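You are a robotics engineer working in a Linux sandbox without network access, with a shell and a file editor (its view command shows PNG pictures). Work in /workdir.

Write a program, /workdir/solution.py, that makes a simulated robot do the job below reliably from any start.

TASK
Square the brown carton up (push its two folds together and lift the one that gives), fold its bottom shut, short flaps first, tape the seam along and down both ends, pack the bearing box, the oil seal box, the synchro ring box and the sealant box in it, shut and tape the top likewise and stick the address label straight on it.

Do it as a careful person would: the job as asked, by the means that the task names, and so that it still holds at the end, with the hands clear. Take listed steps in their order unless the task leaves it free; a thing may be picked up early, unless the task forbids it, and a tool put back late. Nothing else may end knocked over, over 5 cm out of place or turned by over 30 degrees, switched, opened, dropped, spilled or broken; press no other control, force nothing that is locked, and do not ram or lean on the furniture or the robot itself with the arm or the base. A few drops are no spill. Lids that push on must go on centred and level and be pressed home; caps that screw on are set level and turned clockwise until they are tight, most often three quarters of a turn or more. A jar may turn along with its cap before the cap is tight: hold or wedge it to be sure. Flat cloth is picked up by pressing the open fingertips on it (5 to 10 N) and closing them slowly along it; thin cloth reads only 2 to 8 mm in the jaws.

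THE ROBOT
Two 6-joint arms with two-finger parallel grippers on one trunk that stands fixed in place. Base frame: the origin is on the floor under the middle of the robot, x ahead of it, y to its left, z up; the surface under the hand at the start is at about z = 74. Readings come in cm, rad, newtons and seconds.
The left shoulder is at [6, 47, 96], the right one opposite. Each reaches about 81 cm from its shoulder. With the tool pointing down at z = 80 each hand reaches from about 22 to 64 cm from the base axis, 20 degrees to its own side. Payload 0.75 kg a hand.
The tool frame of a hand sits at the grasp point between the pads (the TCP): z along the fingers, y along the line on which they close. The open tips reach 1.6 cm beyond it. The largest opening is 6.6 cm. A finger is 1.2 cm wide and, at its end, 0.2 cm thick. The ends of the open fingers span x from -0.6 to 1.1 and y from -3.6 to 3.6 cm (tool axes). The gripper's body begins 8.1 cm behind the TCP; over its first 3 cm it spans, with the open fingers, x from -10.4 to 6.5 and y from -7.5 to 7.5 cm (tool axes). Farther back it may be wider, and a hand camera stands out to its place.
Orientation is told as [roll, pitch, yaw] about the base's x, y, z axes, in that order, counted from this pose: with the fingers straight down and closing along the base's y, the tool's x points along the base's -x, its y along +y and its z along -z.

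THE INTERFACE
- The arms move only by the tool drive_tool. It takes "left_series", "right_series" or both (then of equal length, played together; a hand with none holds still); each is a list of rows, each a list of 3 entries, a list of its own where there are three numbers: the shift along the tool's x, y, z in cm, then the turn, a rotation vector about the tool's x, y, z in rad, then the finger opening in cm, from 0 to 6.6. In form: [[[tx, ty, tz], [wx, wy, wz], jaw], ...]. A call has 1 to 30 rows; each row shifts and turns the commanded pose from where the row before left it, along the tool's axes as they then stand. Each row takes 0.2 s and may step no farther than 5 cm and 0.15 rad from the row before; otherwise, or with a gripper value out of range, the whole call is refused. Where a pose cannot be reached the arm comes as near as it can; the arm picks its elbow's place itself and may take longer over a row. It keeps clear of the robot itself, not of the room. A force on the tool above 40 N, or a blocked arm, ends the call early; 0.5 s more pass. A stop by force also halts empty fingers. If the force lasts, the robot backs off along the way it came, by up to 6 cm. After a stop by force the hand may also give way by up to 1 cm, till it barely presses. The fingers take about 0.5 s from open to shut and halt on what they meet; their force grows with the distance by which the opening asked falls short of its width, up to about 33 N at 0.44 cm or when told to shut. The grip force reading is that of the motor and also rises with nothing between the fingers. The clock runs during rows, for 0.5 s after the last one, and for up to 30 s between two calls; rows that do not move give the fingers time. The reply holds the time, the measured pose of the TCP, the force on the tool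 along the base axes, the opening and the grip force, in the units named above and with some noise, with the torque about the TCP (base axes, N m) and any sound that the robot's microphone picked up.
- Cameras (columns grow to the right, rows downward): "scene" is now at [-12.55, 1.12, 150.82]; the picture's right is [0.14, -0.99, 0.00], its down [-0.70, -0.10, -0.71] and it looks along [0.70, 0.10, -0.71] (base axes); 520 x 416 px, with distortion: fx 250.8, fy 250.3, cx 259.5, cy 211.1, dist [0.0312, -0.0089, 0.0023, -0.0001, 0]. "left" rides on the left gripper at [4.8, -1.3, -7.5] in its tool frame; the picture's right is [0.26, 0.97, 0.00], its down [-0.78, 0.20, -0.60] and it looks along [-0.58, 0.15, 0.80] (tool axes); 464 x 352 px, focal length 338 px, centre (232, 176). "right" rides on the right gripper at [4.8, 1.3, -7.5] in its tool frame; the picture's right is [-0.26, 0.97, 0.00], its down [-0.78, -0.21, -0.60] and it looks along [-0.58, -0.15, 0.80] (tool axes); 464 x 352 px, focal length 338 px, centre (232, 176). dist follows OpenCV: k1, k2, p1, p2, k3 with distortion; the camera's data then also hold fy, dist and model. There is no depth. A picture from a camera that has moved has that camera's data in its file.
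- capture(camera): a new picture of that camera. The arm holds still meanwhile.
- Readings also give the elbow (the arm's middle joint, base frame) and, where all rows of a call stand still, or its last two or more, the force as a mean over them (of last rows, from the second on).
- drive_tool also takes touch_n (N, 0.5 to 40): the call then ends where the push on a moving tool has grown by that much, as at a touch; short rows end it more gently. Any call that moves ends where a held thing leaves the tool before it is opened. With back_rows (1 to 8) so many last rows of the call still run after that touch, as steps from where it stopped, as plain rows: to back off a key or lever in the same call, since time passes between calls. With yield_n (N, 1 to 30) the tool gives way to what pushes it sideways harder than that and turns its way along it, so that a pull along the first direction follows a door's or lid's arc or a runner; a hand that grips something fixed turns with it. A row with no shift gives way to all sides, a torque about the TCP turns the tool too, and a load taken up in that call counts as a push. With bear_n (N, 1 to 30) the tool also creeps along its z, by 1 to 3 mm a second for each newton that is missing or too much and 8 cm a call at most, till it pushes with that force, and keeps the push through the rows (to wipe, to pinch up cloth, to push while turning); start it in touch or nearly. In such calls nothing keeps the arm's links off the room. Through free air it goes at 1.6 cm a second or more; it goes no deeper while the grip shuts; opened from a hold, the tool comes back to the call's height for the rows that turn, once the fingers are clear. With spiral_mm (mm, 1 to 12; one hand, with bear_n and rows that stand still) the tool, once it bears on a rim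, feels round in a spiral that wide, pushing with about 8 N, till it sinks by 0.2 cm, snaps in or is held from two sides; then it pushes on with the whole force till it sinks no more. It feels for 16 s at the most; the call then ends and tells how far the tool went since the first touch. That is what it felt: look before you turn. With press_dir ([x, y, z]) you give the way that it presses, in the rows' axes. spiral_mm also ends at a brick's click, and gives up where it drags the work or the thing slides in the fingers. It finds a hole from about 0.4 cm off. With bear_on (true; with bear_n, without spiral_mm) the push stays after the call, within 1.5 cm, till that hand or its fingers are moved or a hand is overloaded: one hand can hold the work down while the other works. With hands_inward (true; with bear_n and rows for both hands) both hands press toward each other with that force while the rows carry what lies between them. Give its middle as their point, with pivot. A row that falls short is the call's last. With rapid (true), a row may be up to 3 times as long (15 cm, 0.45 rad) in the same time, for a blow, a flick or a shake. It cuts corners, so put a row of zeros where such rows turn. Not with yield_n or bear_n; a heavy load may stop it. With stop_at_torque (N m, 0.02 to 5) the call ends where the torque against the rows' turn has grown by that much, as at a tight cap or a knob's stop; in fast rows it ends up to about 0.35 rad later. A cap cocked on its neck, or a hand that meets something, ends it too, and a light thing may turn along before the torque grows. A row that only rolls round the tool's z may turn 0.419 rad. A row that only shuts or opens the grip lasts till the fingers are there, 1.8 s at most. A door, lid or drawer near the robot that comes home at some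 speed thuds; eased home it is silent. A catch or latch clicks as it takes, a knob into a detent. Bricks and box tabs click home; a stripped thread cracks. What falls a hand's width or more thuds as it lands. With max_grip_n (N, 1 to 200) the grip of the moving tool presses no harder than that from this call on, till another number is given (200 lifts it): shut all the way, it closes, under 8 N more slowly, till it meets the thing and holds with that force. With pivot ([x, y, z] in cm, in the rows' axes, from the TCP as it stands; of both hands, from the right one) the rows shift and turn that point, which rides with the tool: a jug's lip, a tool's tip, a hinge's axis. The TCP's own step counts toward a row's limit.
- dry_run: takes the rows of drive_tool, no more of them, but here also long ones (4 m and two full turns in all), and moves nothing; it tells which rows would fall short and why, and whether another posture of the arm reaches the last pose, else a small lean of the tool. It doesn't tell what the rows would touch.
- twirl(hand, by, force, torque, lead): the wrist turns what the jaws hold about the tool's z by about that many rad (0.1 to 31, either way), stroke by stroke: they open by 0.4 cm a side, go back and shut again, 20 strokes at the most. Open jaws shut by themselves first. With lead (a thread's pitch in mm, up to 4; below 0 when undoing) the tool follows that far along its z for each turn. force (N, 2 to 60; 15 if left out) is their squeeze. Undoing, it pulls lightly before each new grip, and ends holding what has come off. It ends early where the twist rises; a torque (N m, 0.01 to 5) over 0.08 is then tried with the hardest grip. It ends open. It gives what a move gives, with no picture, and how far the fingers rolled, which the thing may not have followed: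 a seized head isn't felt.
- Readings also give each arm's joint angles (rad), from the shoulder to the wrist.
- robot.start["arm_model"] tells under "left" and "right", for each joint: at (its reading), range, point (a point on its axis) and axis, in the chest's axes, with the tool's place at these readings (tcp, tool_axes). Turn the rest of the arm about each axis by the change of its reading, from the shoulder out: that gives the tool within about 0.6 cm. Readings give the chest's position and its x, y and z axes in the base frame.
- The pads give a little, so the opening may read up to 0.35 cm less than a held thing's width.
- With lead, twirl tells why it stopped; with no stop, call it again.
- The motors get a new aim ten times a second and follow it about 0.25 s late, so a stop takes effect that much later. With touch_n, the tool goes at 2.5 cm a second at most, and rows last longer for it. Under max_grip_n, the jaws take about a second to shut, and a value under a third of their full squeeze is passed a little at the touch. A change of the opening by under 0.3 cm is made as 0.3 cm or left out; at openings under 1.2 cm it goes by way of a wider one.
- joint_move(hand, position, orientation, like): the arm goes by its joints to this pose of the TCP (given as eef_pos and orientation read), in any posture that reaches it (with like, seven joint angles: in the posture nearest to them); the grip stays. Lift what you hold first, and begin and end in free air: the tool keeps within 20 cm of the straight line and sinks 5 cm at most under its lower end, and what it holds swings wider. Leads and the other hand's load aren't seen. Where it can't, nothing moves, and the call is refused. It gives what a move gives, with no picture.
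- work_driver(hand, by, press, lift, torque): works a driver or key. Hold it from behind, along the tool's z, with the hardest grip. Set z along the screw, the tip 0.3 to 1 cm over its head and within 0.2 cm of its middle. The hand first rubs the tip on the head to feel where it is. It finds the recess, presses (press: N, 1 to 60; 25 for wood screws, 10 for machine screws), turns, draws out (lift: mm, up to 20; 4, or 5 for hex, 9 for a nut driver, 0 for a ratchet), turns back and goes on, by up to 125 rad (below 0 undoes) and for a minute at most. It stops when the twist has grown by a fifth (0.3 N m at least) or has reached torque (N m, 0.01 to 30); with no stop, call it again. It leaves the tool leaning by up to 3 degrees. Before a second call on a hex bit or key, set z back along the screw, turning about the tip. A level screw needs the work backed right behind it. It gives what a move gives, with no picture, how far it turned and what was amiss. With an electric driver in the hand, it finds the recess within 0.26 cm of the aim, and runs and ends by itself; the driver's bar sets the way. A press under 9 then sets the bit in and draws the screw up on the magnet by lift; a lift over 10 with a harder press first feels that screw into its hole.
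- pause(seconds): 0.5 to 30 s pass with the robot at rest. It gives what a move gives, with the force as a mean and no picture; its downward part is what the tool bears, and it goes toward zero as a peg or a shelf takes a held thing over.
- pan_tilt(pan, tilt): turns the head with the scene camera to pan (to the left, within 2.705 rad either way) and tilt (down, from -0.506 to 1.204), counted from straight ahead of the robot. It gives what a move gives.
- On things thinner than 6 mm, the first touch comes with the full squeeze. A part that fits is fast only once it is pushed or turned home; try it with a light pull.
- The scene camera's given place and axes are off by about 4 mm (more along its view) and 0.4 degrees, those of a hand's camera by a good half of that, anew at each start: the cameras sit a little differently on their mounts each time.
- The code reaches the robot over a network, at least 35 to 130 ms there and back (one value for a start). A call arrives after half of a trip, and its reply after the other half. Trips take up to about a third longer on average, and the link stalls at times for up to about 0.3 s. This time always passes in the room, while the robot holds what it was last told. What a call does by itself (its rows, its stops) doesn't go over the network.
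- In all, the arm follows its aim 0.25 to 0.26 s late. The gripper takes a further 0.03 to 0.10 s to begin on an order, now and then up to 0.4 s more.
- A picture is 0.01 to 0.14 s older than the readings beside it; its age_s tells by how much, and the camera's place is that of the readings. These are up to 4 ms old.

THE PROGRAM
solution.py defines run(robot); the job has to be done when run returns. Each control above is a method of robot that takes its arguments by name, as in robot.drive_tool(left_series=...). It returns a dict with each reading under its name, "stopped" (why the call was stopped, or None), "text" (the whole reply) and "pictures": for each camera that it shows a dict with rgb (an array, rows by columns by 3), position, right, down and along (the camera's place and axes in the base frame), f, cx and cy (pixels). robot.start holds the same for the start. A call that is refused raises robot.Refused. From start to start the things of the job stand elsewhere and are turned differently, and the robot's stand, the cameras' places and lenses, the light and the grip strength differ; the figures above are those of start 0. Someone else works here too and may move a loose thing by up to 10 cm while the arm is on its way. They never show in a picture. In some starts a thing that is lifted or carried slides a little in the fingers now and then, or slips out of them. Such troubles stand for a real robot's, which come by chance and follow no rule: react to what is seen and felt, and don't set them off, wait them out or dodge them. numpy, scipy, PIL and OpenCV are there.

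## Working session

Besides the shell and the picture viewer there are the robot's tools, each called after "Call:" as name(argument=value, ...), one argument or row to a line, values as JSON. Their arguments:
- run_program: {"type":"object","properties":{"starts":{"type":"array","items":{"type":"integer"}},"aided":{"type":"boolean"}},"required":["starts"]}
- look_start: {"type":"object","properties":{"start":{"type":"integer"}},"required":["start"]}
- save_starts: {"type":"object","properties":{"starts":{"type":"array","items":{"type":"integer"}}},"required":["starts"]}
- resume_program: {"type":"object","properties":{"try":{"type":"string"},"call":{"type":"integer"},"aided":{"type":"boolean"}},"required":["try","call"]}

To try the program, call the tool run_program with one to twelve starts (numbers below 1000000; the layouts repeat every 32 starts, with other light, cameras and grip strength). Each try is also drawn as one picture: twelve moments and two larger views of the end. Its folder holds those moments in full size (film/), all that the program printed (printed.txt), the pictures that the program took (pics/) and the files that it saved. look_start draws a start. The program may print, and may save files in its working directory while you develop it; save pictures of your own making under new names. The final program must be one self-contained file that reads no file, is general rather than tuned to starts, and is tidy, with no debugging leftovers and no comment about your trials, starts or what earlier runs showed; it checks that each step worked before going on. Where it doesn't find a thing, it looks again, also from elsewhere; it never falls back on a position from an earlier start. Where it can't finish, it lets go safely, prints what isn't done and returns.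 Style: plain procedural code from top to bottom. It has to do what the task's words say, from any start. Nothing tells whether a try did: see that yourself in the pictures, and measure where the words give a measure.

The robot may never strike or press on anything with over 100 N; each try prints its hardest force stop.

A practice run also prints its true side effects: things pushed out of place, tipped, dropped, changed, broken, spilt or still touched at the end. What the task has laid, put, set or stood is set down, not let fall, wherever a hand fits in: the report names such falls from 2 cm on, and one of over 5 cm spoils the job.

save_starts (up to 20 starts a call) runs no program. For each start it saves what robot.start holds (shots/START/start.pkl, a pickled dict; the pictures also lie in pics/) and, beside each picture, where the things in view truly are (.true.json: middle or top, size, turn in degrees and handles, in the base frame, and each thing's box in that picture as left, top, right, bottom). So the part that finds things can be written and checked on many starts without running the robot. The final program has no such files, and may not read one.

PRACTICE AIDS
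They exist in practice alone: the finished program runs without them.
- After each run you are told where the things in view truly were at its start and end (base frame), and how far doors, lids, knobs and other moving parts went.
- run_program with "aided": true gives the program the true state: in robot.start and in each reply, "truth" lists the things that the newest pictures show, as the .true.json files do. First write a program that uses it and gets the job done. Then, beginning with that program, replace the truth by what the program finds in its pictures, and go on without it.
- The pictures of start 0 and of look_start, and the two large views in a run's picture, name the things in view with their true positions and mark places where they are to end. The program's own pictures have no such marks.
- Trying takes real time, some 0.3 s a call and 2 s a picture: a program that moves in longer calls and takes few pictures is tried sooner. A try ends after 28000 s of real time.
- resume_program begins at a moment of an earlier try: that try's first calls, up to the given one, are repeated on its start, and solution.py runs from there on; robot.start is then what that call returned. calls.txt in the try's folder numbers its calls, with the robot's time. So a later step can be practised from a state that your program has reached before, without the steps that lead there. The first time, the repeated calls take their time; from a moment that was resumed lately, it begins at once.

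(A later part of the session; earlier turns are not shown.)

```bash
cd /workdir; cat src/e_tape.py
```

```text
# ---------------------------------------------------------------- taping
# state['hold'] tells how the right hand holds the gun, see grip_on_gun, and state['roller error'] how far
# the roller has been felt to lie ahead of where that puts it.

FLAT_HOLD = vec(18.4, -0.7, -0.7)


def with_gun(roller, G, *jaw):
    grip, axes = grip_on_gun(state['hold'])
    return (roller + G @ grip, G @ axes) + jaw


def gun_tipped(degrees, lift=0.0):
    """The hand's pose with the gun tipped up on its roller end by so much, and drawn in from its place meanwhile."""
    roller, G = state['gun']
    angle, share = np.radians(degrees), min(1.0, degrees / 48)
    H = turn(UP, -share * bearing(G[:, 0])) @ G @ turn((0, 1, 0), angle) @ turn((1, 0, 0), angle)
    roller = roller + share * vec(50 - roller[0], max(-0.5 * (45 + roller[1]), -47 - roller[1]), 0)
    rest = 1.3 * np.hypot(*H[:2, 2]) - GUN_HALF_WIDTH + lift
    return with_gun(roller + rest * UP + GUN_HALF_WIDTH * H[:, 2], H)


def gun_over(along, up, lean=10, aside=0.0):
    """The hand's pose with the roller so far along and over the seam, and the gun leaning toward the robot."""
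    (middle, f), angle = carton_pose(), np.radians(lean)
    x, y = f * np.sin(angle) - UP * np.cos(angle), f * np.cos(angle) + UP * np.sin(angle)
    roller = middle + along * f + (HEIGHT / 2 + CARD + up) * UP + aside * np.cross(UP, f) - state['roller error'] * y
    return with_gun(roller, np.stack([x, y, np.cross(x, y)], 1))


def carry_gun(poses, speed=8.0, pressing=()):
    for pose in poses:
        steer('right', [pose], speed, pressing)
        need(gap('right') > 1.5, 'the tape gun is not in the hand')


def watch_gun():
    """Follow the gun where it slides or swings between the pads."""
    seen = see_handle(state['hold'] + state['handle bias'])
    if seen is not None:
        state['hold'] = seen - state['handle bias']


def lay_gun_down():
    """Tip the gun, which is reared up over its place, back on to its side and let go."""
    steer('right', [gun_tipped(degrees, 0.3) for degrees in (48, 36, 24, 12, 0)])
    set_jaw('right', 5.5)
    move(right=shifted('right', 12 * UP))
    #D print('gun back', true_of('red tape gun'))


def take_gun():
    """Grip the handle and rear the gun up on its roller, so that it doesn't swing down between the pads."""
    state.update({'hold': FLAT_HOLD, 'handle bias': np.zeros(3), 'roller error': 0.0})
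    see_gun(['right'])
    travel('right', gun_tipped(0, 11) + (5.5,))
    before = state['gun']
    see_gun(['right'])
    need(np.linalg.norm(state['gun'][0] - before[0]) < 1.5, 'the tape gun has been moved')
    if np.linalg.norm(state['gun'][0] - state.setdefault('gun home', state['gun'])[0]) > 3.5:
        state['gun home'] = state['gun']
    if np.linalg.norm(state['goal']['right'][0] - gun_tipped(0, 11)[0]) > 3:
        travel('right', gun_tipped(0, 11))
    steer('right', [gun_tipped(0, lift) for lift in (6, 4, 1.5, 0)])
    set_jaw('right', 0)
    need(1.5 < gap('right') < 2.7, 'the hand has missed the tape gun')
    carry_gun([gun_tipped(degrees) for degrees in (12, 24, 36, 48)])
    watch_gun()
    if state['hold'][1] > 1.3 and state.setdefault('regrips', 0) < 2:
        state['regrips'] += 1
        state['hold'][2] = state['hold'][1]
        lay_gun_down()
        raise Again('the tape gun has slid in the fingers')
    carry_gun([gun_tipped(58, 4), gun_over(9, 0, 10, -24), gun_over(14.5, -2, 10, -14)], 12)
    watch_gun()
    hold, share = see_held_gun(state['hold'])
    if share > 0.2:
        state.update({'hold': hold, 'handle bias': state['hold'] - hold})
    #D print('hold', hold, 'share %.2f' % share, 'bias', state['handle bias']); tape_st('hover')


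def put_gun_back():
    state['gun'] = state['gun home']
    move(10, right=[gun_over(-12, 2, 30, -18), gun_over(2, 1, 20, -28), gun_tipped(48, 5)])
    correct('right')
    state['handle bias'] = vec(0, 0.5, 0.5)
    watch_gun()
    steer('right', [gun_tipped(48, 2)])
    state['hold'][2] = state['hold'][1]
    lay_gun_down()


def roll(*places, pressing=()):
    """Take the roller through places, as gun_over has them; tells whether tape was heard to come off the roll."""
    state['heard'] = ''
    carry_gun([gun_over(*place) for place in places], 5, pressing)
    #D DBG['tape'] = DBG.get('tape', '') + ' %.0f,%.0f%s%s' % (*places[-1][:2], '+' * ('rip' in state['heard']), 'SNAP' * ('snap' in state['heard']))
    return 'rip' in state['heard']


def twist():
    """How far the roller trails, as the gun twists between the pads and forces them apart."""
    return np.clip(11 * (gap('right') - state['loose']), 0, 3.7)


def follow_carton():
    """Note how far the carton has given way under the hands."""
    found = fit_carton(look(), state['carton'], {}, 1.0, 0.04)
    #D saw(found, {})
    if found['share'] > 0.3:
        note_carton(found)


def tape_far_wall():
    """Press the roller on the far wall till the tape sticks, and roll it up and over the edge."""
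    middle, f = carton_pose()
    roll((14.3, -4, 9, -6), (14, -4.6, 8), (13.4, -4.6, 7), (12.8, -4.6, 7))
    state['loose'] = gap('right')
    #D tape_st('beside')
    push = lambda: twist() + (measured('right')[0] - state['goal']['right'][0]) @ f
    for along in np.arange(12.2, 6.5, -0.6):
        if roll((along, -4.6, 7), pressing=[f]) or push() > 3.8:
            break
        stand_firm('left')
    touch = (held_gun(state['hold'])[0] - middle) @ f + twist()
    #D tape_st('wall')
    along -= 0.3
    for up in (-3.4, -2.2, -1.0):
        along -= 0.4 * (push() < 1.8)
        roll((along, up, 7), pressing=[f])
        stand_firm('left')
    #D tape_st('on')
    roll((along + 0.7, 0.1, 7), pressing=[f])
    state['roller error'] = np.clip(LENGTH / 2 + ROLLER_RADIUS + 0.15 - touch, -1.5, 1.5)
    #D print('roller error %.1f' % state['roller error'])
    roll((12.2, 1.0, 8), pressing=[f])
    roll((11.5, 2.6, 10), (9.6, 2.4, 13))
    #D tape_st('over')


def tape_top(stops):
    """Roll along the seam with the gun's weight on the roller, and with more where no tape comes off.
    Returns how much higher the roller is than it seems."""
    top, errors = carton_pose()[0][2] + HEIGHT / 2 + CARD, []
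    for along in stops:
        if not roll((along, ROLLER_RADIUS, top_lean(along)), pressing=[UP]) and twist() < 1.5:
            state['trim']['right'][2] = max(-2.0, state['trim']['right'][2] - 0.4)
        errors.append(top + 1.0 - held_gun(state['hold'])[0][2] - 0.3 * twist())
        if along + twist() < -10.4:
            break
    #D tape_st('top'); print('   errors', np.round(errors, 1))
    return np.median(errors)


def top_lean(along):
    return np.interp(along, (-10, 3, 9.5), (28, 21, 14))


def near_push():
    return (state['goal']['right'][0] - measured('right')[0]) @ carton_pose()[1]


def stick_to_near_wall(lean):
    """Press the roller on the near wall till tape comes off. As it sticks only in line with the strip, the roller
    tries to either side too. Returns how far along and aside the roller is aimed."""
    f, along = carton_pose()[1], -15.0
    for aside, firm_steps in ((0.35, 2), (1.75, 2), (-1.05, 2), (0.35, 4), (3.0, 3), (-2.3, 3)):
        roll((along, -1.5, lean, aside), (along, -1.5, lean, aside))
        while firm_steps and along < -7:
            along += 0.6
            if roll((along, -1.5, lean, aside), pressing=[f]) or 'snap' in state['heard']:
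                #D tape_st('stuck %.1f' % aside)
                return along, aside
            firm_steps -= near_push() > 0.85
            stand_firm('left')
        #D tape_st('not stuck %.1f' % aside)
        along = min(along - 3.6, -12.0)
        roll((along, -1.5, lean, aside), pressing=[f])
    return along, 0.0


def tape_near_wall():
    """Lean the gun far over, roll tape down the near wall, and straighten the gun till its blade cuts the tape."""
    f = carton_pose()[1]
    lean = next((lean for lean in (68, 65, 62, 59) if comfort('right', [gun_over(s, -2, lean) for s in (-15, -13.5, -12)]) > 0.06), 56)
    roll((-13.8, 2.2, 40), (-15.2, 1.2, 52), (-15.2, 0, lean))
    #D tape_st('lean %d' % lean)
    along, aside = stick_to_near_wall(lean)
    for up, steepest in ((-2.6, 66), (-3.7, 63), (-4.7, 58), (-4.6, 49), (-4.6, 40), (-4.6, 31), (-4.6, 23)):
        if 'snap' not in state['heard']:
            along, aside = along + 0.3 * (near_push() < 0.7), aside + 0.12
            roll((along, up, min(lean, steepest), aside), pressing=[f])
            stand_firm('left')
    #D tape_st('cut')
    roll((-15, -4.5, 40), (-16.5, -4, 36, -4), (-16.5, -2, 35, -12))
    #D tape_st('away')


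def lay_tape():
    """Roll tape up the far wall, along the seam and down the near wall, while the left hand holds the carton.
    The roller leaves the carton at the edges, as the tape bridges a short way."""
    tape_far_wall()
    state['trim']['right'][2] = 0
    tape_top((9.3, 7.6, 5.5, 3.3, 1))
    follow_carton()
    middle, f = carton_pose()
    n = np.cross(UP, f)
    beside = lambda up: tip_at(middle - 3 * f + 5.8 * n + (HEIGHT / 2 + CARD + up) * UP, tilted(-n, 0.95))
    move(6, left=[shifted('left', 8 * UP), beside(7)])
    state['trim']['left'][:3] = 0
    steer('left', [beside(3), beside(1.5)], 5)
    steer('left', [beside(0)], 5, [UP])
    press_down('left', 2.8)
    height_error = tape_top((-1.3, -3.7, -6.1, -8.4, -10.2, -11.2, -12.2, -13.2, -14.0))
    state['trim']['right'][2] += 1.0
    roll((-11.3, 2.2, 28), pressing=[UP])
    follow_carton()
    state['trim']['right'][2] = 1.5
    state['roller error'] = np.clip(1.35 * height_error, -1.5, 1.5)
    tape_near_wall()


def tape_on(picture, points, across):
    """For points on the carton, whether they are redder than the card on either side."""
    middle, left, right = (sample(picture['chroma'], project(picture, points + side * across))[:, 0] for side in (0, 5, -5))
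    return middle - np.minimum(left, right) > 0.06


def seam_taped(picture):
    """The share of the seam that tape covers."""
    middle, f = carton_pose()
    n, seam = np.cross(UP, f), middle + (HEIGHT / 2 + CARD) * UP + np.linspace(-10.4, 10.4, 27)[:, None] * f
    return min(tape_on(picture, seam + side * n, n).mean() for side in (-0.6, 0.6))


def check_tape():
    """See that the tape covers the seam and reaches down both ends."""
    picture = look()
    carton = find_carton(picture, {})
    need(carton, 'the flaps have come open')
    note_carton(carton)
    middle, f = carton_pose()
    n, top = np.cross(UP, f), middle + (HEIGHT / 2 + CARD) * UP
    tail = lambda end: top + end * (LENGTH / 2 + CARD) * f - np.linspace(0.8, 3.2, 7)[:, None] * UP
    share = lambda end: max(tape_on(picture, tail(end) + side * n, n).mean() for side in (-1.2, 0, 1.2))
    #D print('tape seam %.2f near %.2f' % (seam_taped(picture), share(-1)))
    need(seam_taped(picture) > 0.9, 'the tape does not cover the seam')
    need(share(-1) > 0.8, 'the tape does not reach down the near end')
    travel('right', viewing('right', top + 19 * f - 14 * n + 5 * UP, tail(1)[-1]) + (OPEN,))
    picture = look('right')
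    #D print('far tail %.2f' % share(1)); mark()
    need(share(1) > 0.7, 'the tape does not reach down the far end')


def hold_taped_flaps():
    """Put the left hand back on flaps that some tape keeps shut already."""
    holding = lambda press: on_long_flap('left', *carton_pose(), 90, press, *HOLDING)
    travel('left', holding(-5))
    confirm_carton()
    steer('left', [holding(-2.5), holding(-0.5)], 5, [UP])
    press_down('left')


def shut_and_tape():
    for hand in HANDS * bool(state['carton']['right'] > 80):
        park(hand)
    if state['carton']['right'] > 80 and seam_taped(look()) > 0.25:
        hold_taped_flaps()
    else:
        fold_flaps()
    persist(take_gun, hands=['right'])
    lay_tape()
    put_gun_back()
    move(8, left=shifted('left', 10 * UP))
    for hand in HANDS:
        park(hand)
    check_tape()
```

```bash
cd /workdir; cat src/d_flaps.py src/h_job.py
```

```text
# ---------------------------------------------------------------- standing the carton up and turning it over
# A standing carton is given by its middle and by f, the level direction of its length, away from the robot.
# state['folds'] has, for each upper flap, the range of angles in which it can stand after what was done to it.

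SQUARE = (72, 108)
HOLDING = (-4, 1.1)
CLAMP_OVERLAP = 4.9
UNFOLDED = {name: (-9, 9) for name in FLAP_NAMES}


def pinch_flap(pose, approach, opening=5.0):
    """Come up to a flap's edge with the right hand and take hold of it."""
    p, R = pose
    travel('right', (p + approach, R, opening))
    confirm_carton()
    steer('right', [(p + 0.7 * approach, R), pose])
    set_jaw('right', 0)
    #D rep('pinch', 'right')


def lower_carton():
    """Let the carton, which hangs in the right hand about 1.5 cm over the table, down till it stands, and let go."""
    correct('right')
    p, R = state['goal']['right']
    feel_table('right', (p - 1.5 * UP, R), (0.8,))
    #D brief('down', 'right')
    set_jaw('right', 4.0)
    move(right=shifted('right', 7 * UP))


def standing_up(skew):
    """Poses that come up to the lying tube's upper bottom flap, so far askew, and stand the tube at the work place."""
    A, u, angle = tube_pose()
    v, reach, place = np.cross(UP, u), HEIGHT / 2 + FLAP, free_place()
    axes = lambda share: tilted(v, 1.3 * (1 - share), -np.pi / 2) @ turn((0, 1, 0), skew)
    grip = (WIDTH * np.sin(angle) + 1.5 * CARD) * UP + WIDTH * np.cos(angle) * u - (2 * reach - 1.9) * v
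    edge, turning = A + LENGTH / 2 * u + reach * v, place - vec(1, 7, 0)
    route = [(edge + grip - 6.5 * axes(0)[:, 2], axes(0))]
    for share in np.linspace(0, 1, 7):
        pivot = edge + share * (turning - (WIDTH / 2 + CARD) * v - edge) + 1.5 * min(1, 2 * share) * UP
        route.append((pivot + turn(-u, share * np.pi / 2) @ grip, axes(share)))
    p, R = route[-1]
    for share in np.linspace(0, 1, 7)[1:]:
        Q = turn(UP, min(1, 1.2 * share) * (WORK_YAW - np.pi / 2 - bearing(v)))
        route.append((turning + share ** 4 * (place - turning) + Q @ (p - turning), Q @ R))
    return route


def stand_up():
    """Take the square tube by its upper bottom flap and stand it on its top flaps at the work place."""
    park('left')
    see_carton(HANDS, walls=(60, 110))
    lying = state['carton']
    skew = max((0, -0.2, 0.2, -0.4, 0.4, -0.6), key=lambda skew: min(comfort('right', standing_up(skew)), 0.15) - 0.05 * abs(skew))
    route = standing_up(skew)
    #D print('skew', skew, comfort('right', route).round(2))
    pinch_flap(route[1], route[0][0] - route[1][0])
    move(10, right=route[2:])
    lower_carton()
    expect_carton(attitude=STANDING, place=free_place(), yaw=WORK_YAW, walls=90)
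    park('right')
    confirm_attitude(lying)
    state['folds'] = dict(UNFOLDED)
    see_carton(HANDS, walls=SQUARE)


def clamping(hand, middle, f, out, ahead, up, roll):
    """An open hand, level, with its fingertips so far out from a long wall of the standing carton."""
    toward = -SIDE[hand] * np.cross(UP, f)
    R = frame(toward, np.cross(UP, toward)) @ turn(UP, -SIDE[hand] * np.radians(roll)) @ turn((0, 1, 0), 0.07)
    return tip_at(middle + (1.3 + up) * UP + (ahead - 3.3) * f - (WIDTH / 2 + CARD + out) * toward, R, OPEN)


def tip_on_end():
    """Lift the carton between both hands and set it on its far end, with the open top toward the robot."""
    def both(speed, out, *place):
        trims = dict(state['trim'])
        for share in (1.0, 0.85, 0.7):
            if not move(speed, **{hand: clamping(hand, middle, f, max(out, share * out), *place) for hand in HANDS}):
                break
            state['trim'].update(trims)
        for hand in HANDS:
            correct(hand, [np.cross(UP, f)], 0.7)
        #D brief(str((round(out, 1),) + place), *HANDS)

    see_carton(HANDS)
    (middle, f), standing = carton_pose(), state['carton']
    ahead = np.clip(49.5 - middle[0], 5, 10)
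    apart = lambda: (tip('left') - tip('right')) @ np.cross(UP, f)
    for hand in HANDS:
        travel(hand, clamping(hand, middle, f, 4, 0, 6, 0))
    confirm_carton()
    both(10, 3, 0, 0, 0)
    both(10, 0.3, 0, 0, 0)
    state['trim']['left'][:3] += UP - 1.5 * f
    state['trim']['right'][:3] -= 0.7 * f
    both(5, -1.8, 0, 0, 0)
    clamp = np.clip((apart() - CLAMP_OVERLAP - WIDTH - 2 * CARD) / 2, -2.8, -1.6)
    for place in ((0, 0, 0), (0, 2.5, 0), (0, 5, 0), (0, 8, 0), (ahead / 2, 8, 45), *((ahead, up, 90) for up in (6, 2, -0.3, -1))):
        both(5, clamp, *place)
        if apart() < WIDTH - 1.5:
            break
    for hand in HANDS:
        state['trim'][hand] *= 0.5
    for speed, out, up in ((5, 0, 0.5), (8, 4, 2), (12, 4, 16)):
        both(speed, out, place[0], max(up, place[1]), place[2])
    expect_carton(attitude=ON_END, place=state['carton']['place'] + (ahead - 4) * f, lower=90, **dict.fromkeys(FLAP_NAMES, 0))
    confirm_attitude(standing)
    see_carton(HANDS)


def rolling_upright(tilt, place):
    """Poses that come up to the right flap of the carton on its end, at a tilt, and roll it on to its bottom at a place."""
    middle, f = carton_pose()
    n, R = np.cross(UP, f), tilted(f, tilt)
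    grip = middle - (HEIGHT / 2 + FLAP - 1.9) * f - (WIDTH + CARD) / 2 * n
    edge = level(middle) + (HEIGHT / 2 + CARD) * f + TABLE * UP
    route = [(grip - 6.5 * R[:, 2], R)]
    for share in np.linspace(0, 1, 7):
        Q = turn(UP, -share * bearing(f)) @ turn(n, share * np.pi / 2)
        pivot = edge + share * (place - (LENGTH / 2 + CARD) * heading(0) - edge) + 1.5 * min(1, 3 * share) * UP
        route.append((pivot + Q @ (grip - edge), Q @ R))
    return route


def set_upright():
    """Take the carton, which stands on its end, by its right flap and roll it on to its bottom."""
    room = lambda route: clearance('right', joints_for('right', *route[0]), ['robot base'])[0]
    see_carton(HANDS)
    on_end, place = state['carton'], np.maximum(free_place(packing=True), (0, -24, 0))
    route = max((rolling_upright(tilt, place) for tilt in (1.22, 1.1, 0.98)),
                key=lambda route: min(comfort('right', route), 0.05 * room(route), 0.06))
    #D print('tilt %.2f comfort %.2f' % (np.arccos(-route[0][1][2, 2]), comfort('right', route)))
    pinch_flap(route[1], route[0][0] - route[1][0])
    move(10, right=route[2:])
    lower_carton()
    expect_carton(attitude=STANDING, place=place, yaw=0.0)
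    confirm_attitude(on_end)
    state['folds'] = dict(UNFOLDED)
    see_carton(HANDS)


def slide_carton(place, fold):
    """Take the open carton by its right flap and slide it to a place, leaving that flap at a fold angle."""
    def holding(middle, f, degrees):
        R = turn(f, -np.radians(degrees)) @ tilted(f, 0.0)
        return middle - (WIDTH + CARD) / 2 * np.cross(UP, f) + HEIGHT / 2 * UP - (FLAP - 3.0) * R[:, 2], R

    middle, f = carton_pose()
    p, R = holding(middle, f, state['carton']['right'])
    pinch_flap((p, R), -8 * R[:, 2], OPEN)
    p, R = holding(level(place) + middle[2] * UP, heading(WORK_YAW), fold)
    steer('right', [(p, R)] * 2, 6)
    set_jaw('right', 5.0)
    move(right=shifted('right', -8 * R[:, 2]))
    expect_carton(place=place, yaw=WORK_YAW, right=fold)


# ---------------------------------------------------------------- folding the flaps

def on_long_flap(hand, middle, f, degrees, press, along, lead=2.3, radius=FLAP, tilt=None):
    """Shut fingers lying over a long flap's edge (or, with no lead, on its face) at a fold angle. They lie the
    flatter, the more the flap leans out. Far out, the left ones lie askew for reach."""
    out, angle = SIDE[hand] * np.cross(UP, f), np.radians(degrees)
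    tilt = tilt or np.interp(degrees, (-20, 0, 45, 90), (1.42, 1.25, 1.12, 1.04))
    R = tilted(-out, tilt) @ turn((1, 0, 0), -0.2 * (hand == 'left' and along > 0))
    edge = (middle + along * f + (WIDTH / 2 - radius * np.sin(angle) + CARD * np.cos(angle)) * out
            + (HEIGHT / 2 + radius * np.cos(angle) + CARD * np.sin(angle) - press) * UP)
    return tip_at(edge + lead * (R[:, 2] - 0.3 * R[:, 0]) - 0.6 * R[:, 0], R, 0.0)


def pin_left_wall(along, right_pose):
    """Bring the right hand to a pose, and press the left on the left flap's edge, with that flap leaning out a little.
    Returns the flap's angle."""
    start = state['carton']['left']
    lean = np.clip(start, -14, -4)
    pin = lambda degrees, press: on_long_flap('left', *carton_pose(), degrees, press, along)
    travel('left', pin(start, -4.5))
    travel('right', right_pose)
    confirm_carton()
    steer('left', [pin(start, -2.5), pin(start, -1.2)])
    state['trim']['left'][:3] += 0.3 * np.cross(UP, carton_pose()[1])
    steer('left', [pin(start, 0.8), pin(lean, 1.8), pin(lean, 1.8)], 5, [UP])
    return lean


def crease_short_flap(name):
    """Push a short flap far in, so that it springs back only part of the way. The left hand pins the left wall,
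    and the push begins near that wall, as it would shear the carton farther out."""
    middle, f = carton_pose()
    end, n = 1 if name == 'far' else -1, np.cross(UP, f)
    hinge = middle + end * (LENGTH / 2) * f + (HEIGHT / 2 - CARD) * UP

    def at(inward, up):
        tilt = np.interp(up, (6, 8), (0.45, 0.62)) if name == 'far' else np.interp(up, (-2, 3, 9, 12), (0.28, 0.42, 0.42, 0.2))
        aside = np.interp(up, (-0.5, 3.6), (0.5, 4.3))
        return tip_at(hinge - end * inward * f + aside * n + up * UP, tilted(end * f, tilt, end * np.pi / 2), 0.0)

    pin_left_wall(-6.5 * end, at(-2.6, 10.2))
    steer('right', [at(-2.6, 9.3), at(-2.6, 8.3)], 12)
    #D brief('out', *HANDS)
    for inward, up in ((-2.4, 6.6), (0, 6.2), (1.8, 5.2), (3.2, 3.9), (4.2, 2.5), (4.7, 1), (4.6, -0.7), (4.2, -2.2), (4.1, -2.6)):
        steer('right', [at(inward, up)])
        if tip('right')[2] > hinge[2] + up + 2.0:
            break
    #D brief('deep', *HANDS)
    deep = tip('right')[2] < hinge[2] - 0.5
    state['trim']['right'][2] = 0
    move(right=[shifted('right', (4 - up) * UP), at(5.5, 12)] if deep else shifted('right', (11 - up) * UP))
    move(left=shifted('left', 6.5 * UP))
    state['folds'][name] = (48, 78) if deep else (-15, 36)
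    need(deep, 'the %s short flap does not go in' % name)
    expect_carton(**{name: 60})


def tuck_short_flaps():
    """Hold both short flaps down with the open right hand while the left folds its long flap over them."""
    middle, f = carton_pose()
    top = middle + HEIGHT / 2 * UP
    holding = lambda up, far: tip_at(top + far * f - 1.6 * np.cross(UP, f) + up * UP - 3.45 * R[:, 1], R, OPEN)
    for askew in np.arange(0.1, 0.41, 0.03):
        R = tilted(heading(bearing(f) + askew), 0.62, np.pi / 2)
        if 0 < joints_for('right', *holding(-1.5, 5.2)[:2])[5] < 3.0:
            break
    left = lambda degrees, press, along: on_long_flap('left', middle, f, degrees, press, along)
    reached = lambda degrees, along: slack('left', *left(degrees, 2, along)[:2]) > 0.02
    along = next((s for s in (6.5, 6.0, 5.5) if reached(50, s)), 5.0)
    far = np.clip(LENGTH / 2 + 1.5 - FLAP * np.sin(np.radians(state['carton']['far'])), 5.8, 7.0)
    lean = pin_left_wall(along, holding(12, far))
    steer('right', [holding(8, far), holding(5.5, far)])
    steer('right', [holding(3.3, far), holding(1.5, 5.4), holding(-0.3, 5.2)], 5)
    bear_down('right', holding(-0.5, 5.2))
    #D brief('hold', *HANDS)
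    angles = [a for a in np.linspace(lean, 50, 7)[1:] if a < 25 or reached(a, along)]
    move(5, left=[left(a, 2, along) for a in angles])
    #D brief('left %.0f at %.1f' % (angles[-1], along), *HANDS)
    move(8, right=holding(16, 5))
    along = next((s for s in np.arange(along, -4, -1.0) if reached(90, s)), -4.0)
    move(5, left=[left(a, 2, along) for a in np.linspace(angles[-1], 90, 6)])
    #D brief('down at %.1f' % along, *HANDS)
    move(8, left=[left(70, 0, along), left(55, -2, along), left(45, -5, along)])
    state['folds'].update(left=(-15, 57), far=(48, 90), near=(48, 90))
    expect_carton(left=42, far=87, near=84)


def close_long_flaps():
    """Fold the right long flap while the left hand steadies the carton by the other, just clear of its way. Then
    fold the left one, whose finger ends holding both."""
    start, ajar = state['carton']['right'], np.clip(state['carton']['left'], 30, 46)
    left = lambda degrees, press: on_long_flap('left', *carton_pose(), degrees, press, *HOLDING)
    edge = lambda degrees, press: on_long_flap('right', *carton_pose(), degrees, press, 4, np.interp(degrees, (0, 45), (2.0, 1.2)))
    face = lambda degrees, press: on_long_flap('right', *carton_pose(), degrees, press, 4, 0, 5.6)
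    travel('left', left(ajar, -4.5))
    travel('right', edge(start, -5))
    confirm_carton()
    steer('left', [left(ajar, -3), left(ajar, -2)])
    steer('right', [edge(start, -3), edge(start, -1.5)])
    state['folds'].update(left=(27, 90), right=(-30, 90))
    move(5, left=[left(ajar, 0), left(max(ajar + 2, 45), 0.5)], right=[edge(start, 0), edge(start + 4, 1.1)])
    #D brief('steady', *HANDS)
    for angles in np.linspace(start, 90, 7)[1:].reshape(3, 2):
        move(5, right=[edge(a, 1.5) for a in angles])
        correct('right', [UP], 0.6)
    #D brief('right', *HANDS)
    folded = tip('right')[2] < carton_pose()[0][2] + HEIGHT / 2 + 3.3
    need(not move(8, right=[edge(70, 0), edge(55, -2), edge(50, -4.5), face(47, -4.5)]), 'the right hand is caught')
    need(folded, 'the right long flap does not fold')
    correct('right')
    expect_carton(right=45, left=max(ajar + 4, 47))
    see_carton()
    move(5, right=[face(47, -2), face(47, 0.5), face(60, 1.2), face(75, 1.4), face(90, 1.4)])
    #D brief('face', *HANDS)
    steer('left', [left(ajar, -2.5), left(ajar, -2)])
    expect_carton(right=88, left=ajar)
    see_carton()
    steer('left', [left(ajar, -1.2)])
    for places in (((ajar, 0.8), (52, 1.5)), ((62, 2), (74, 2.2)), ((82, 2.6), (90, 3.2))):
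        move(5, left=[left(*place) for place in places])
        correct('left', [UP], 0.6)
    #D brief('both', *HANDS)
    move(8, right=face(90, -8))
    press_down('left')
    #D brief('held', 'left')
    expect_carton(left=88, right=88, far=90, near=90)


def see_flaps():
    for hand in HANDS:
        park(hand)
    see_carton(HANDS, walls=SQUARE, **state['folds'])


def bring_to_work_place():
    """While its right flap stands, slide the carton to the work place by it, and bend it upright."""
    for _ in range(2):
        carton = state['carton']
        off = carton['place'] - free_place()
        astray = np.linalg.norm(off) > 2.5 or off[0] > 1.5 or abs(carton['yaw'] - WORK_YAW) > 0.13
        if carton['right'] < -8 or astray and carton['right'] < 25:
            slide_carton(free_place(), 3.0 * (carton['right'] < -8))
            see_flaps()


def fold_flaps():
    """Shut the upper flaps, the short ones first; the left hand stays on the long ones."""
    see_flaps()
    if state['carton']['left'] < 25:
        bring_to_work_place()
        for name in ('far', 'near'):
            if state['carton'][name] < 40:
                crease_short_flap(name)
                see_flaps()
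        tuck_short_flaps()
        see_flaps()
        need(state['carton']['left'] > 25, 'the short flaps do not stay under the long one')
    bring_to_work_place()
    close_long_flaps()
    see_carton(right=(30, 90))
    need(state['carton']['right'] > 70, 'the long flaps do not stay shut')
    expect_carton(right=88)


# ---------------------------------------------------------------- the job

def let_go(hand):
    """Set down what a hand holds, and lift the hand."""
    restart(hand, measured(hand))
    if state['jaw'][hand] == 0 and gap(hand) > 0.2:
        for _ in range(30):
            height = measured(hand)[0][2]
            if move(6, **{hand: shifted(hand, -1.2 * UP)}) or measured(hand)[0][2] - state['goal'][hand][0][2] > 1.0 \
                    and height - measured(hand)[0][2] < 0.3:
                break
        set_jaw(hand, OPEN)
        restart(hand, measured(hand))
    p, R = measured(hand)
    lift = max((z for z in range(2, 12, 2) if slack(hand, p + z * UP, R, joints(hand)[4] < 0) > 0 and p[2] + z < 112), default=0)
    move(8, **{hand: (p + lift * UP, R)})


def persist(step, *arguments, hands=HANDS):
    """Do a step, beginning it anew with free hands where it hasn't worked."""
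    for tries_left in (3, 2, 1, 0):
        try:
            return step(*arguments)
        except Again as trouble:
            if not tries_left:
                raise
            print('Once more, as', trouble)
            for hand in hands:
                let_go(hand)
            for hand in hands:
                park(hand)


def turn_over():
    persist(tip_on_end)
    persist(set_upright)


def run(robot):
    steps = [('finding the things', survey),
             ('making way for the carton', make_way),
             ('squaring the carton up', square_up),
             ('standing it bottom up', stand_up),
             ('keeping the board in its place', make_way),
             ('shutting and taping its bottom', shut_and_tape),
             ('turning it over', turn_over),
             ('opening its top', ready_for_packing),
             *(('packing the ' + name, pack, name) for name in BOXES),
             ('shutting and taping its top', shut_and_tape),
             ('putting the label on', put_label_on),
             ('pressing the label down', press_label),
             ('seeing the board in its place', make_way)]
    begin(robot)
    for done, (what, *step) in enumerate(steps):
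        #D if done < FIRST: continue
        #D if done > LAST: return print('ENDED EARLY as asked')
        try:
            #D mark('%d %s' % (done, what))
            persist(*step)
        except (Failed, robot.Refused) as trouble:
            for hand in HANDS:
                let_go(hand)
            print('Stopped, as %s. Not done: %s.' % (trouble, ', '.join(step[0] for step in steps[done:])))
            return
    print('The job is done.')
```

```bash
cd /workdir; cat src/f_pack.py; cat src/z_dbg.py
```

```text
# ---------------------------------------------------------------- packing

# Three boxes go on the carton's floor, so far along it, and the long one on top of the first two
SLOTS, UPPER_SLOT = (-6.3, 0.0, 6.5), -3.0


def splay_long_flaps():
    """Bend both long flaps outward at once, so that a hand passes between them. The right fingers hook theirs from
    above; the left ones, which have farther to reach, lie flatter and bear on the edge."""
    def on_flap(hand, share, above=0.0):
        tilt, press = (1.05, 1.5) if hand == 'left' else (0.45, 0.3)
        start = state['carton'][hand] + 9 * (hand == 'right')
        return on_long_flap(hand, *carton_pose(), start + share * (-44 - start), -above or press, -2, 2.0, FLAP, tilt)

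    state['folds'].update(left=(-42, 9), right=(-42, 9))
    see_flaps()
    for hand in HANDS:
        travel(hand, on_flap(hand, 0, 5.5))
    confirm_carton()
    for hand in HANDS:
        steer(hand, [on_flap(hand, 0, above) for above in (3.5, 2)])
    for share in (0, 0.3, 0.55, 0.8, 1):
        move(6, **{hand: on_flap(hand, share) for hand in HANDS})
        for hand in HANDS:
            correct(hand, [UP], 0.5)
        #D brief('splay', *HANDS)
    for share, above in ((0.6, 1), (0.5, 6)):
        move(6, **{hand: on_flap(hand, share, above) for hand in HANDS})
    expect_carton(left=-20, right=-22)
    see_flaps()
    need(max(state['carton']['left'], state['carton']['right']) < -10, 'the long flaps do not stay apart')


def ready_for_packing():
    persist(splay_long_flaps)
    if state['carton']['place'][1] > free_place(packing=True)[1] + 3:
        persist(slide_carton, free_place(packing=True), state['carton']['right'])
        see_flaps()


def gripping(top, yaw, size, tilt, off=0.0):
    """The pose that holds a box, given by the middle of its top; the box stands out by off on the camera's side."""
    return tip_at(top - off * heading(yaw) - min(size[2] - 0.75, 2.2) * UP, tilted(heading(yaw), tilt, np.pi))


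def ease(hand, pose):
    """How comfortably a hand gets down to a pose; below 0 it doesn't."""
    p, R = pose[:2]
    return min(slack(hand, p, R), slack(hand, p + 7 * UP, R), 0.1 * clearance(hand, joints_for(hand, p + 3 * UP, R))[0], 0.25)


def grip_yaws(yaw, size):
    return yaw + np.arange(0, 2 * np.pi, np.pi / 2 if size[0] == size[1] else np.pi)


def relay_spot():
    """A free place on the table that both hands reach."""
    spots = np.array([(x, y, TABLE) for x in np.arange(32, 46.0) for y in np.arange(-22, 14.0, 0.5)])
    room = [weight * (reach - np.linalg.norm(level(spots - SHOULDER[hand]), axis=1))
            for hand, weight, reach in (('right', 0.3, 57), ('left', 0.2, 66))]
    room += [plan_distance(spots, name) - margin for name, margin in (('board', 5), ('carton', 6))]
    return spots[np.min(room, 0).argmax()]


def need_box(name, held):
    if not held:
        state['fallen'].add(name)
        raise Again('the %s is not well in the hand' % name)


def pick(hand, name, top, yaw, size, tilt, off):
    """Take a box from above, by where the hand's own camera sees it."""
    above = lambda height: gripping(top + height * UP, yaw, size, tilt, off)
    depth = top[2] - above(0)[0][2] + TCP_TO_TIP
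    travel(hand, above(depth + 6) + (OPEN,))
    steer(hand, [above(depth + 3.3), above(depth + 2.8)], 6)
    seen = see_box_closely(hand, name, top, yaw, size)
    #D print('pick', name, hand, 'top', top, 'close', seen and (seen[0] - top, np.degrees(seen[1] - yaw).round()), 'true', true_of(name)); mark()
    need(seen is not None and np.linalg.norm(level(seen[0] - top)) < 2.6, 'the %s has been moved' % name)
    top, yaw = level(seen[0]) + top[2] * UP, seen[1]
    steer(hand, [above(depth + height) for height in (1.8, 1.3, 1.0, 0.8, -0.5)] + [above(0)], 6)
    set_jaw(hand, 0)
    #D print('gap', gap(hand), true_of(name))
    need_box(name, abs(gap(hand) + 0.1 - size[1]) < 0.8)
    move(**{hand: shifted(hand, 7 * UP)})
    need_box(name, gap(hand) > 1.2)


def set_down(hand, name, pose, above):
    p, R = pose
    need_box(name, gap(hand) > 1.2)
    for z in (above - 1, 3, 1.2, 0.3, -0.2):
        if gap(hand) > 1.2:
            steer(hand, [(p + z * UP, R)])
    #D print('down', true_of(name))
    held = gap(hand)
    set_jaw(hand, min(OPEN, held + 1.7))
    move(**{hand: (p + above * UP, R)})
    need_box(name, held > 1.2)


def relay(name, top, yaw, size):
    """Bring a box within the right hand's reach."""
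    spot = relay_spot() + size[2] * UP
    _, at_pick, at_spot, tilt = max(
        (min(ease('left', gripping(top, a, size, tilt)), ease('left', gripping(spot, b, size, tilt))) - 0.1 * abs(tilt), a, b, tilt)
        for tilt in (0, 0.15, -0.15, 0.3, -0.3, 0.45, -0.45) for a in grip_yaws(yaw, size) for b in np.arange(0, 6.2, np.pi / 4))
    #D print('relay', spot, round(_, 2), tilt)
    pick('left', name, top, at_pick, size, tilt, 0.0)
    travel('left', gripping(spot + 7 * UP, at_spot, size, tilt))
    set_down('left', name, gripping(spot, at_spot, size, tilt), 7)
    park('left')


def in_carton(name):
    """Whether the right hand's camera, over the open carton, sees a box's colour on the carton's floor."""
    middle, f = carton_pose()
    if np.linalg.norm(level(measured('right')[0] - middle)) > 9:
        travel('right', viewing('right', middle + 27 * UP - 3 * f, middle) + (OPEN,))
    picture = look('right')
    floor = np.array([(x, y, -2.5) for x in np.arange(-10, 10.1, 0.5) for y in np.arange(-7, 7.1, 0.5)])
    seen = sample(coloured(picture, BOXES[name][0]), project(picture, middle + floor @ turn(UP, bearing(f)).T)).sum() / 4
    #D print('in carton', name, seen, true_of(name))
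    return seen > 2.5


def slot_for(size):
    """Where a box goes along the carton, and how high what it lies on there is. A box on its edge goes where none
    comes on top."""
    if size[0] > 2 * size[1]:
        return UPPER_SLOT, max(state['packed'].get(slot, 2.0) for slot in SLOTS[:2])
    free = [slot for slot in SLOTS if slot not in state['packed']]
    return free[-1 if size[2] > size[1] else 0], 0.0


def pack(name):
    if loose_box(look(), name) is None and in_carton(name):
        state['packed'][slot_for(BOXES[name][1])[0]] = BOXES[name][1][2]
        return
    for relayed in (False, True):
        top, yaw, size = see_box(name)
        along, rest = slot_for(size)
        off, lean = (1.2, 0.12) if abs(along) > 5 else (0.0, 0.0)
        ease_there, at_pick, tilt = max((ease('right', gripping(top, a, size, t, off)) - 0.2 * abs(t - lean), a, t)
                                        for t in lean + vec(0, -0.12, 0.12) for a in grip_yaws(yaw, size))
        #D print(name, top, size, 'right ease %.2f' % ease_there)
        if ease_there > 0.03 or relayed:
            break
        park('right')
        relay(name, top, yaw, size)
    pick('right', name, top, at_pick, size, tilt, off)
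    for _ in range(2):
        see_carton()
        middle, f = carton_pose()
        place = level(middle) + along * f + (TABLE + 2 * CARD + rest + size[2]) * UP
        pose = gripping(place, bearing(f if along > 0 else -f), size, lean, off)
        above = TABLE + 21 + size[2] - place[2]
        if np.linalg.norm(measured('right')[0] - pose[0] - above * UP) > 3:
            travel('right', (pose[0] + above * UP, pose[1]))
    set_down('right', name, pose, above)
    need(in_carton(name), 'the %s is not in the carton' % name)
    state['packed'][along] = size[2]


# ================= development aids
import pickle, copy, glob, os, sys, time, warnings
warnings.simplefilter('ignore')
np.set_printoptions(precision=2, suppress=True, linewidth=190, legacy='1.25')
Rot = Rotation
DBG = {'n': 0, 'log': {}, 'calls': [], 'marks': {}, 'truth': {}}
DBGV = False
T0, WALL = time.time(), 3600
QUIET = True
FROM = ()
FIRST, LAST = 0, 99
class Proxy:
    def __init__(s, r): s.r = r; s.start = r.start; s.Refused = r.Refused
    def __getattr__(s, name):
        f = getattr(s.r, name)
        def g(**k):
            if time.time() - T0 > WALL: raise SystemExit('WALL TIME')
            try: out = f(**k)
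            except s.Refused as e:
                DBG['n'] += 1; print('REFUSED', name, str(e)[:200]); raise
            DBG['n'] += 1
            if out.get('stopped'): print('#%d STOP' % DBG['n'], name, out['stopped'][:110])
            if 'out of reach' in out['text'] and DBG['n'] > DBG.get('oor', -99) + 25: DBG['oor'] = DBG['n']; print('#%d OUT OF REACH' % DBG['n'], [l[:5] + l[58:120] for l in out['text'].split('\n') if 'out of reach' in l])
            snd = [l[:100] for l in out['text'].split('\n') if l.startswith('heard') and 'thud' in l]
            if snd: print('#%d' % DBG['n'], snd)
            DBG['calls'].append((DBG['n'], name, copy.deepcopy(state.get('aim')), {a: b for a, b in k.items() if 'series' not in a}, {a: b for a, b in out.items() if a != 'pictures'}, copy.deepcopy({a: state[a] for a in ('aim', 'goal', 'trim', 'jaw') if a in state})))
            if 'truth' in out: DBG['truth'] = {t['name'].replace('brown carton ', ''): t for t in out['truth']}
            if name == 'capture': mark()
            return out
        return g
def mark(tag=''):
    DBG['log'][DBG['n']] = copy.deepcopy({k: ({a: b for a, b in v.items() if a != 'pictures'} if k == 'reply' else v) for k, v in state.items() if k != 'robot'})
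    if tag: DBG['marks'][tag] = DBG['n']; print('MARK', tag, 'call', DBG['n'], 't %.0f' % state['reply'].get('clock', 0), 'cpu %.0f' % time.process_time())
def force(h):
    r = state['reply']; return np.array(r.get(h + '_mean force', r[h + '_contact_force']), float)
def rep(tag, *hands):
    mark()
    for h in hands or HANDS:
        p, R = measured(h); a, Ra = state['goal'][h]
        print('#%d %s %s tip' % (DBG['n'], tag, h[0]), tip(h).round(1), 'miss', (p - a).round(1), np.degrees(rotvec(R @ Ra.T)).round(0), 'trim', state['trim'][h][:3].round(1), 'F', force(h).round(0), 'gap', gap(h), 'q', joints(h).round(1))
def true_carton(T):
    th = None
    for k in ('left wall', 'right wall'):
        if k in T: th = np.radians(T[k]['now'])
    if 'back wall' in T: th = np.radians(180 - T['back wall']['now'])
    if th is None: th = np.pi / 2
    X, Y, Z = np.eye(3); e = vec(np.cos(th), 0, np.sin(th)); ne = vec(-np.sin(th), 0, np.cos(th))
    mid = {'front': (11 * X - .175 * Z, -X, 5.05), 'right': (22 * X + 7.5 * e - .175 * ne, -e, 4.68), 'back': (11 * X + 15 * e + .175 * Z, X, 5.05), 'left': (7.5 * e + .175 * ne, e, 4.68)}
    m, w = [], []
    for n, (c, ax, d) in mid.items():
        for end, sg in (('bottom', -1), ('top', 1)):
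            t = T.get('%s %s flap' % (n, end))
            if t: m += [c + sg * d * Y, c + sg * d * Y - sg * 6 * ax]; w += [vec(*t['pivot']), vec(*t['pivot']) + 6 * vec(*t['axis'])]
        t = T.get(n + ' wall')
        if t: m += [c, c - 6 * Y]; w += [vec(*t['centre']), vec(*t['centre']) + 6 * vec(*t['axis'])]
    assert len(m) > 2
    m, w = np.array(m), np.array(w)
    R = Rot.align_vectors(w - w.mean(0), m - m.mean(0))[0].as_matrix()
    o = w.mean(0) - R @ m.mean(0)
    return o, R, th
def true_line():
    T = DBG['truth']
    try: o, R, th = true_carton(T)
    except Exception as e: return 'no truth'
    c = o + R @ vec(11 + 7.5 * np.cos(th), 0, 7.5 * np.sin(th))
    return 'c %s yaw %.0f up %.0f/%.0f th %.0f ' % (c.round(1), np.degrees(bearing(R[:, 0])), np.degrees(np.arcsin(R[2, 0])), np.degrees(np.arcsin(R[2, 1])), np.degrees(th)) + ' '.join('%s%s%.0f' % (k[0], k.split()[1][0].upper(), t['now']) for k, t in sorted(T.items()) if 'flap' in k and abs(t['now']) > 1.5)
def brief(tag='', *hands):
    mark(); print('#%d' % DBG['n'], tag, true_line(), *['%s %s' % (h[0], tip(h).round(1)) for h in hands])
def saw(c, ranges):
    print('#%d SAW' % DBG['n'], c['place'][:2].round(1), 'yaw %.0f share %.2f' % (np.degrees(c['yaw']), c['share']), *['%s %.0f' % (k, c[k]) for k in ranges], '|', true_line())
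def tape_st(tag):
    top, f = carton_pose(); top = top + 5.4 * UP
    T = DBG['truth']; B = np.stack([f, np.cross(UP, f), UP]); p, R = measured('right'); o, Gm = held_gun(state['hold'])
    true = ''
    if 'red tape gun' in T:
        t = T['red tape gun']; d = vec(*t['centre']) - vec(*t['handles'][0])
        G = Rot.align_vectors([d, Gm[:, 1]], [vec(9.35, 1.7, 0), vec(0, 1, 0)], weights=[1, 10])[0].as_matrix()
        true = (B @ (vec(*t['centre']) + G @ vec(14.15, -5.05, 0) - top)).round(1)
    mark(); print('#%d' % DBG['n'], tag, 'nom', (B @ (o - top)).round(1), 'true', true, 'tz %.1f' % state['trim']['right'][2], gap('right'), true_line().split(' th ')[0][2:], DBG.pop('tape', ''))
def true_of(name):
    t = DBG['truth'].get(name); return t and (t['centre'], t['yaw'], t.get('tilt'))
real_run = main = run
def run(robot):
    robot = Proxy(robot)
    out = sys.stdout; sys.stdout = open('out.txt', 'w', buffering=1)
    try:
        if FROM:
            if isinstance(FROM, dict):
                st = int(os.getcwd().split('start')[-1]); globals()['FROM'] = (FROM[st][0], st, FROM[st][1])
                if len(FROM) and 'STEP' in globals(): globals()['FIRST'] = STEP[st]
            begin(robot)
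            d = glob.glob('/workdir/runs/%03d_start%d' % FROM[:2])[0]
            old = pickle.load(open(d + '/log.pkl', 'rb'))
            state.update(old['log'][max(k for k in old['log'] if k <= FROM[2])]); DBG['n'] = FROM[2]
            if FROM[2] not in old['log']:
                c = [c for c in old['calls'] if c[0] == FROM[2]][0]
                state.update(c[5] if len(c) > 5 else dict(aim=c[2]))
            DBG['log'] = {k: v for k, v in old['log'].items() if k <= FROM[2]}
            if 'left_eef_pos' in robot.start: state['reply'] = robot.start
            globals()['begin'] = lambda robot: None
            main(robot)
        else: real_run(robot)
    except (Failed, SystemExit) as e: print('FAILED', e)
    except Exception:
        import traceback; print('CRASH', traceback.format_exc()[-900:])
    finally:
        if QUIET: robot.r.pan_tilt(pan=2.6, tilt=-0.4)
        mark(); pickle.dump(DBG, open('log.pkl', 'wb')); sys.stdout.close(); sys.stdout = out
        print(open('out.txt').read().split('\n')[-2][:200])
LENIENT = False
_check_tape = check_tape
def check_tape():
    try: _check_tape()
    except Again as e:
        key = ('tapefail', state['carton']['lower']); DBG[key] = DBG.get(key, 0) + 1
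        if not LENIENT or 'open' in str(e) or ('seam' in str(e) and DBG[key] < 2): raise
        print('IGNORED', e)
```

```bash
cd /workdir; cat dev/o.sh; F="MARK 8" W=230 dev/o.sh 095 90 | head -80
```

```text
#!/bin/bash
# o.sh run start...: compact out.txt; env F=first line regex, X=exclude, G=include, W=width, N=max lines
for s in "${@:2}"; do echo "== $s"; sed -n "/${F:-MARK}/,\$p" /workdir/runs/$(printf %03d $1)_start$s/out.txt | sed -E 's/ +/ /g; s/\[ /[/g; s/ \]/]/g; s/drive_tool stopped in //; s/the force on the tool passed its limit at//; s/\(the readings.*//; s/Not done:.*//; s/ up -?0\/-?(90|0)//; s/share //; s/\. / /g; s/\.\]/]/g' | grep -Ev "${X:-zzzz}" | grep -E "${G:-.}" | cut -c1-${W:-150} | head -${N:-200}; done
== 90dev/o.sh: line 3: printf: 095: invalid octal number
sed: can't read /workdir/runs/000_start90/out.txt: No such file or directory
```

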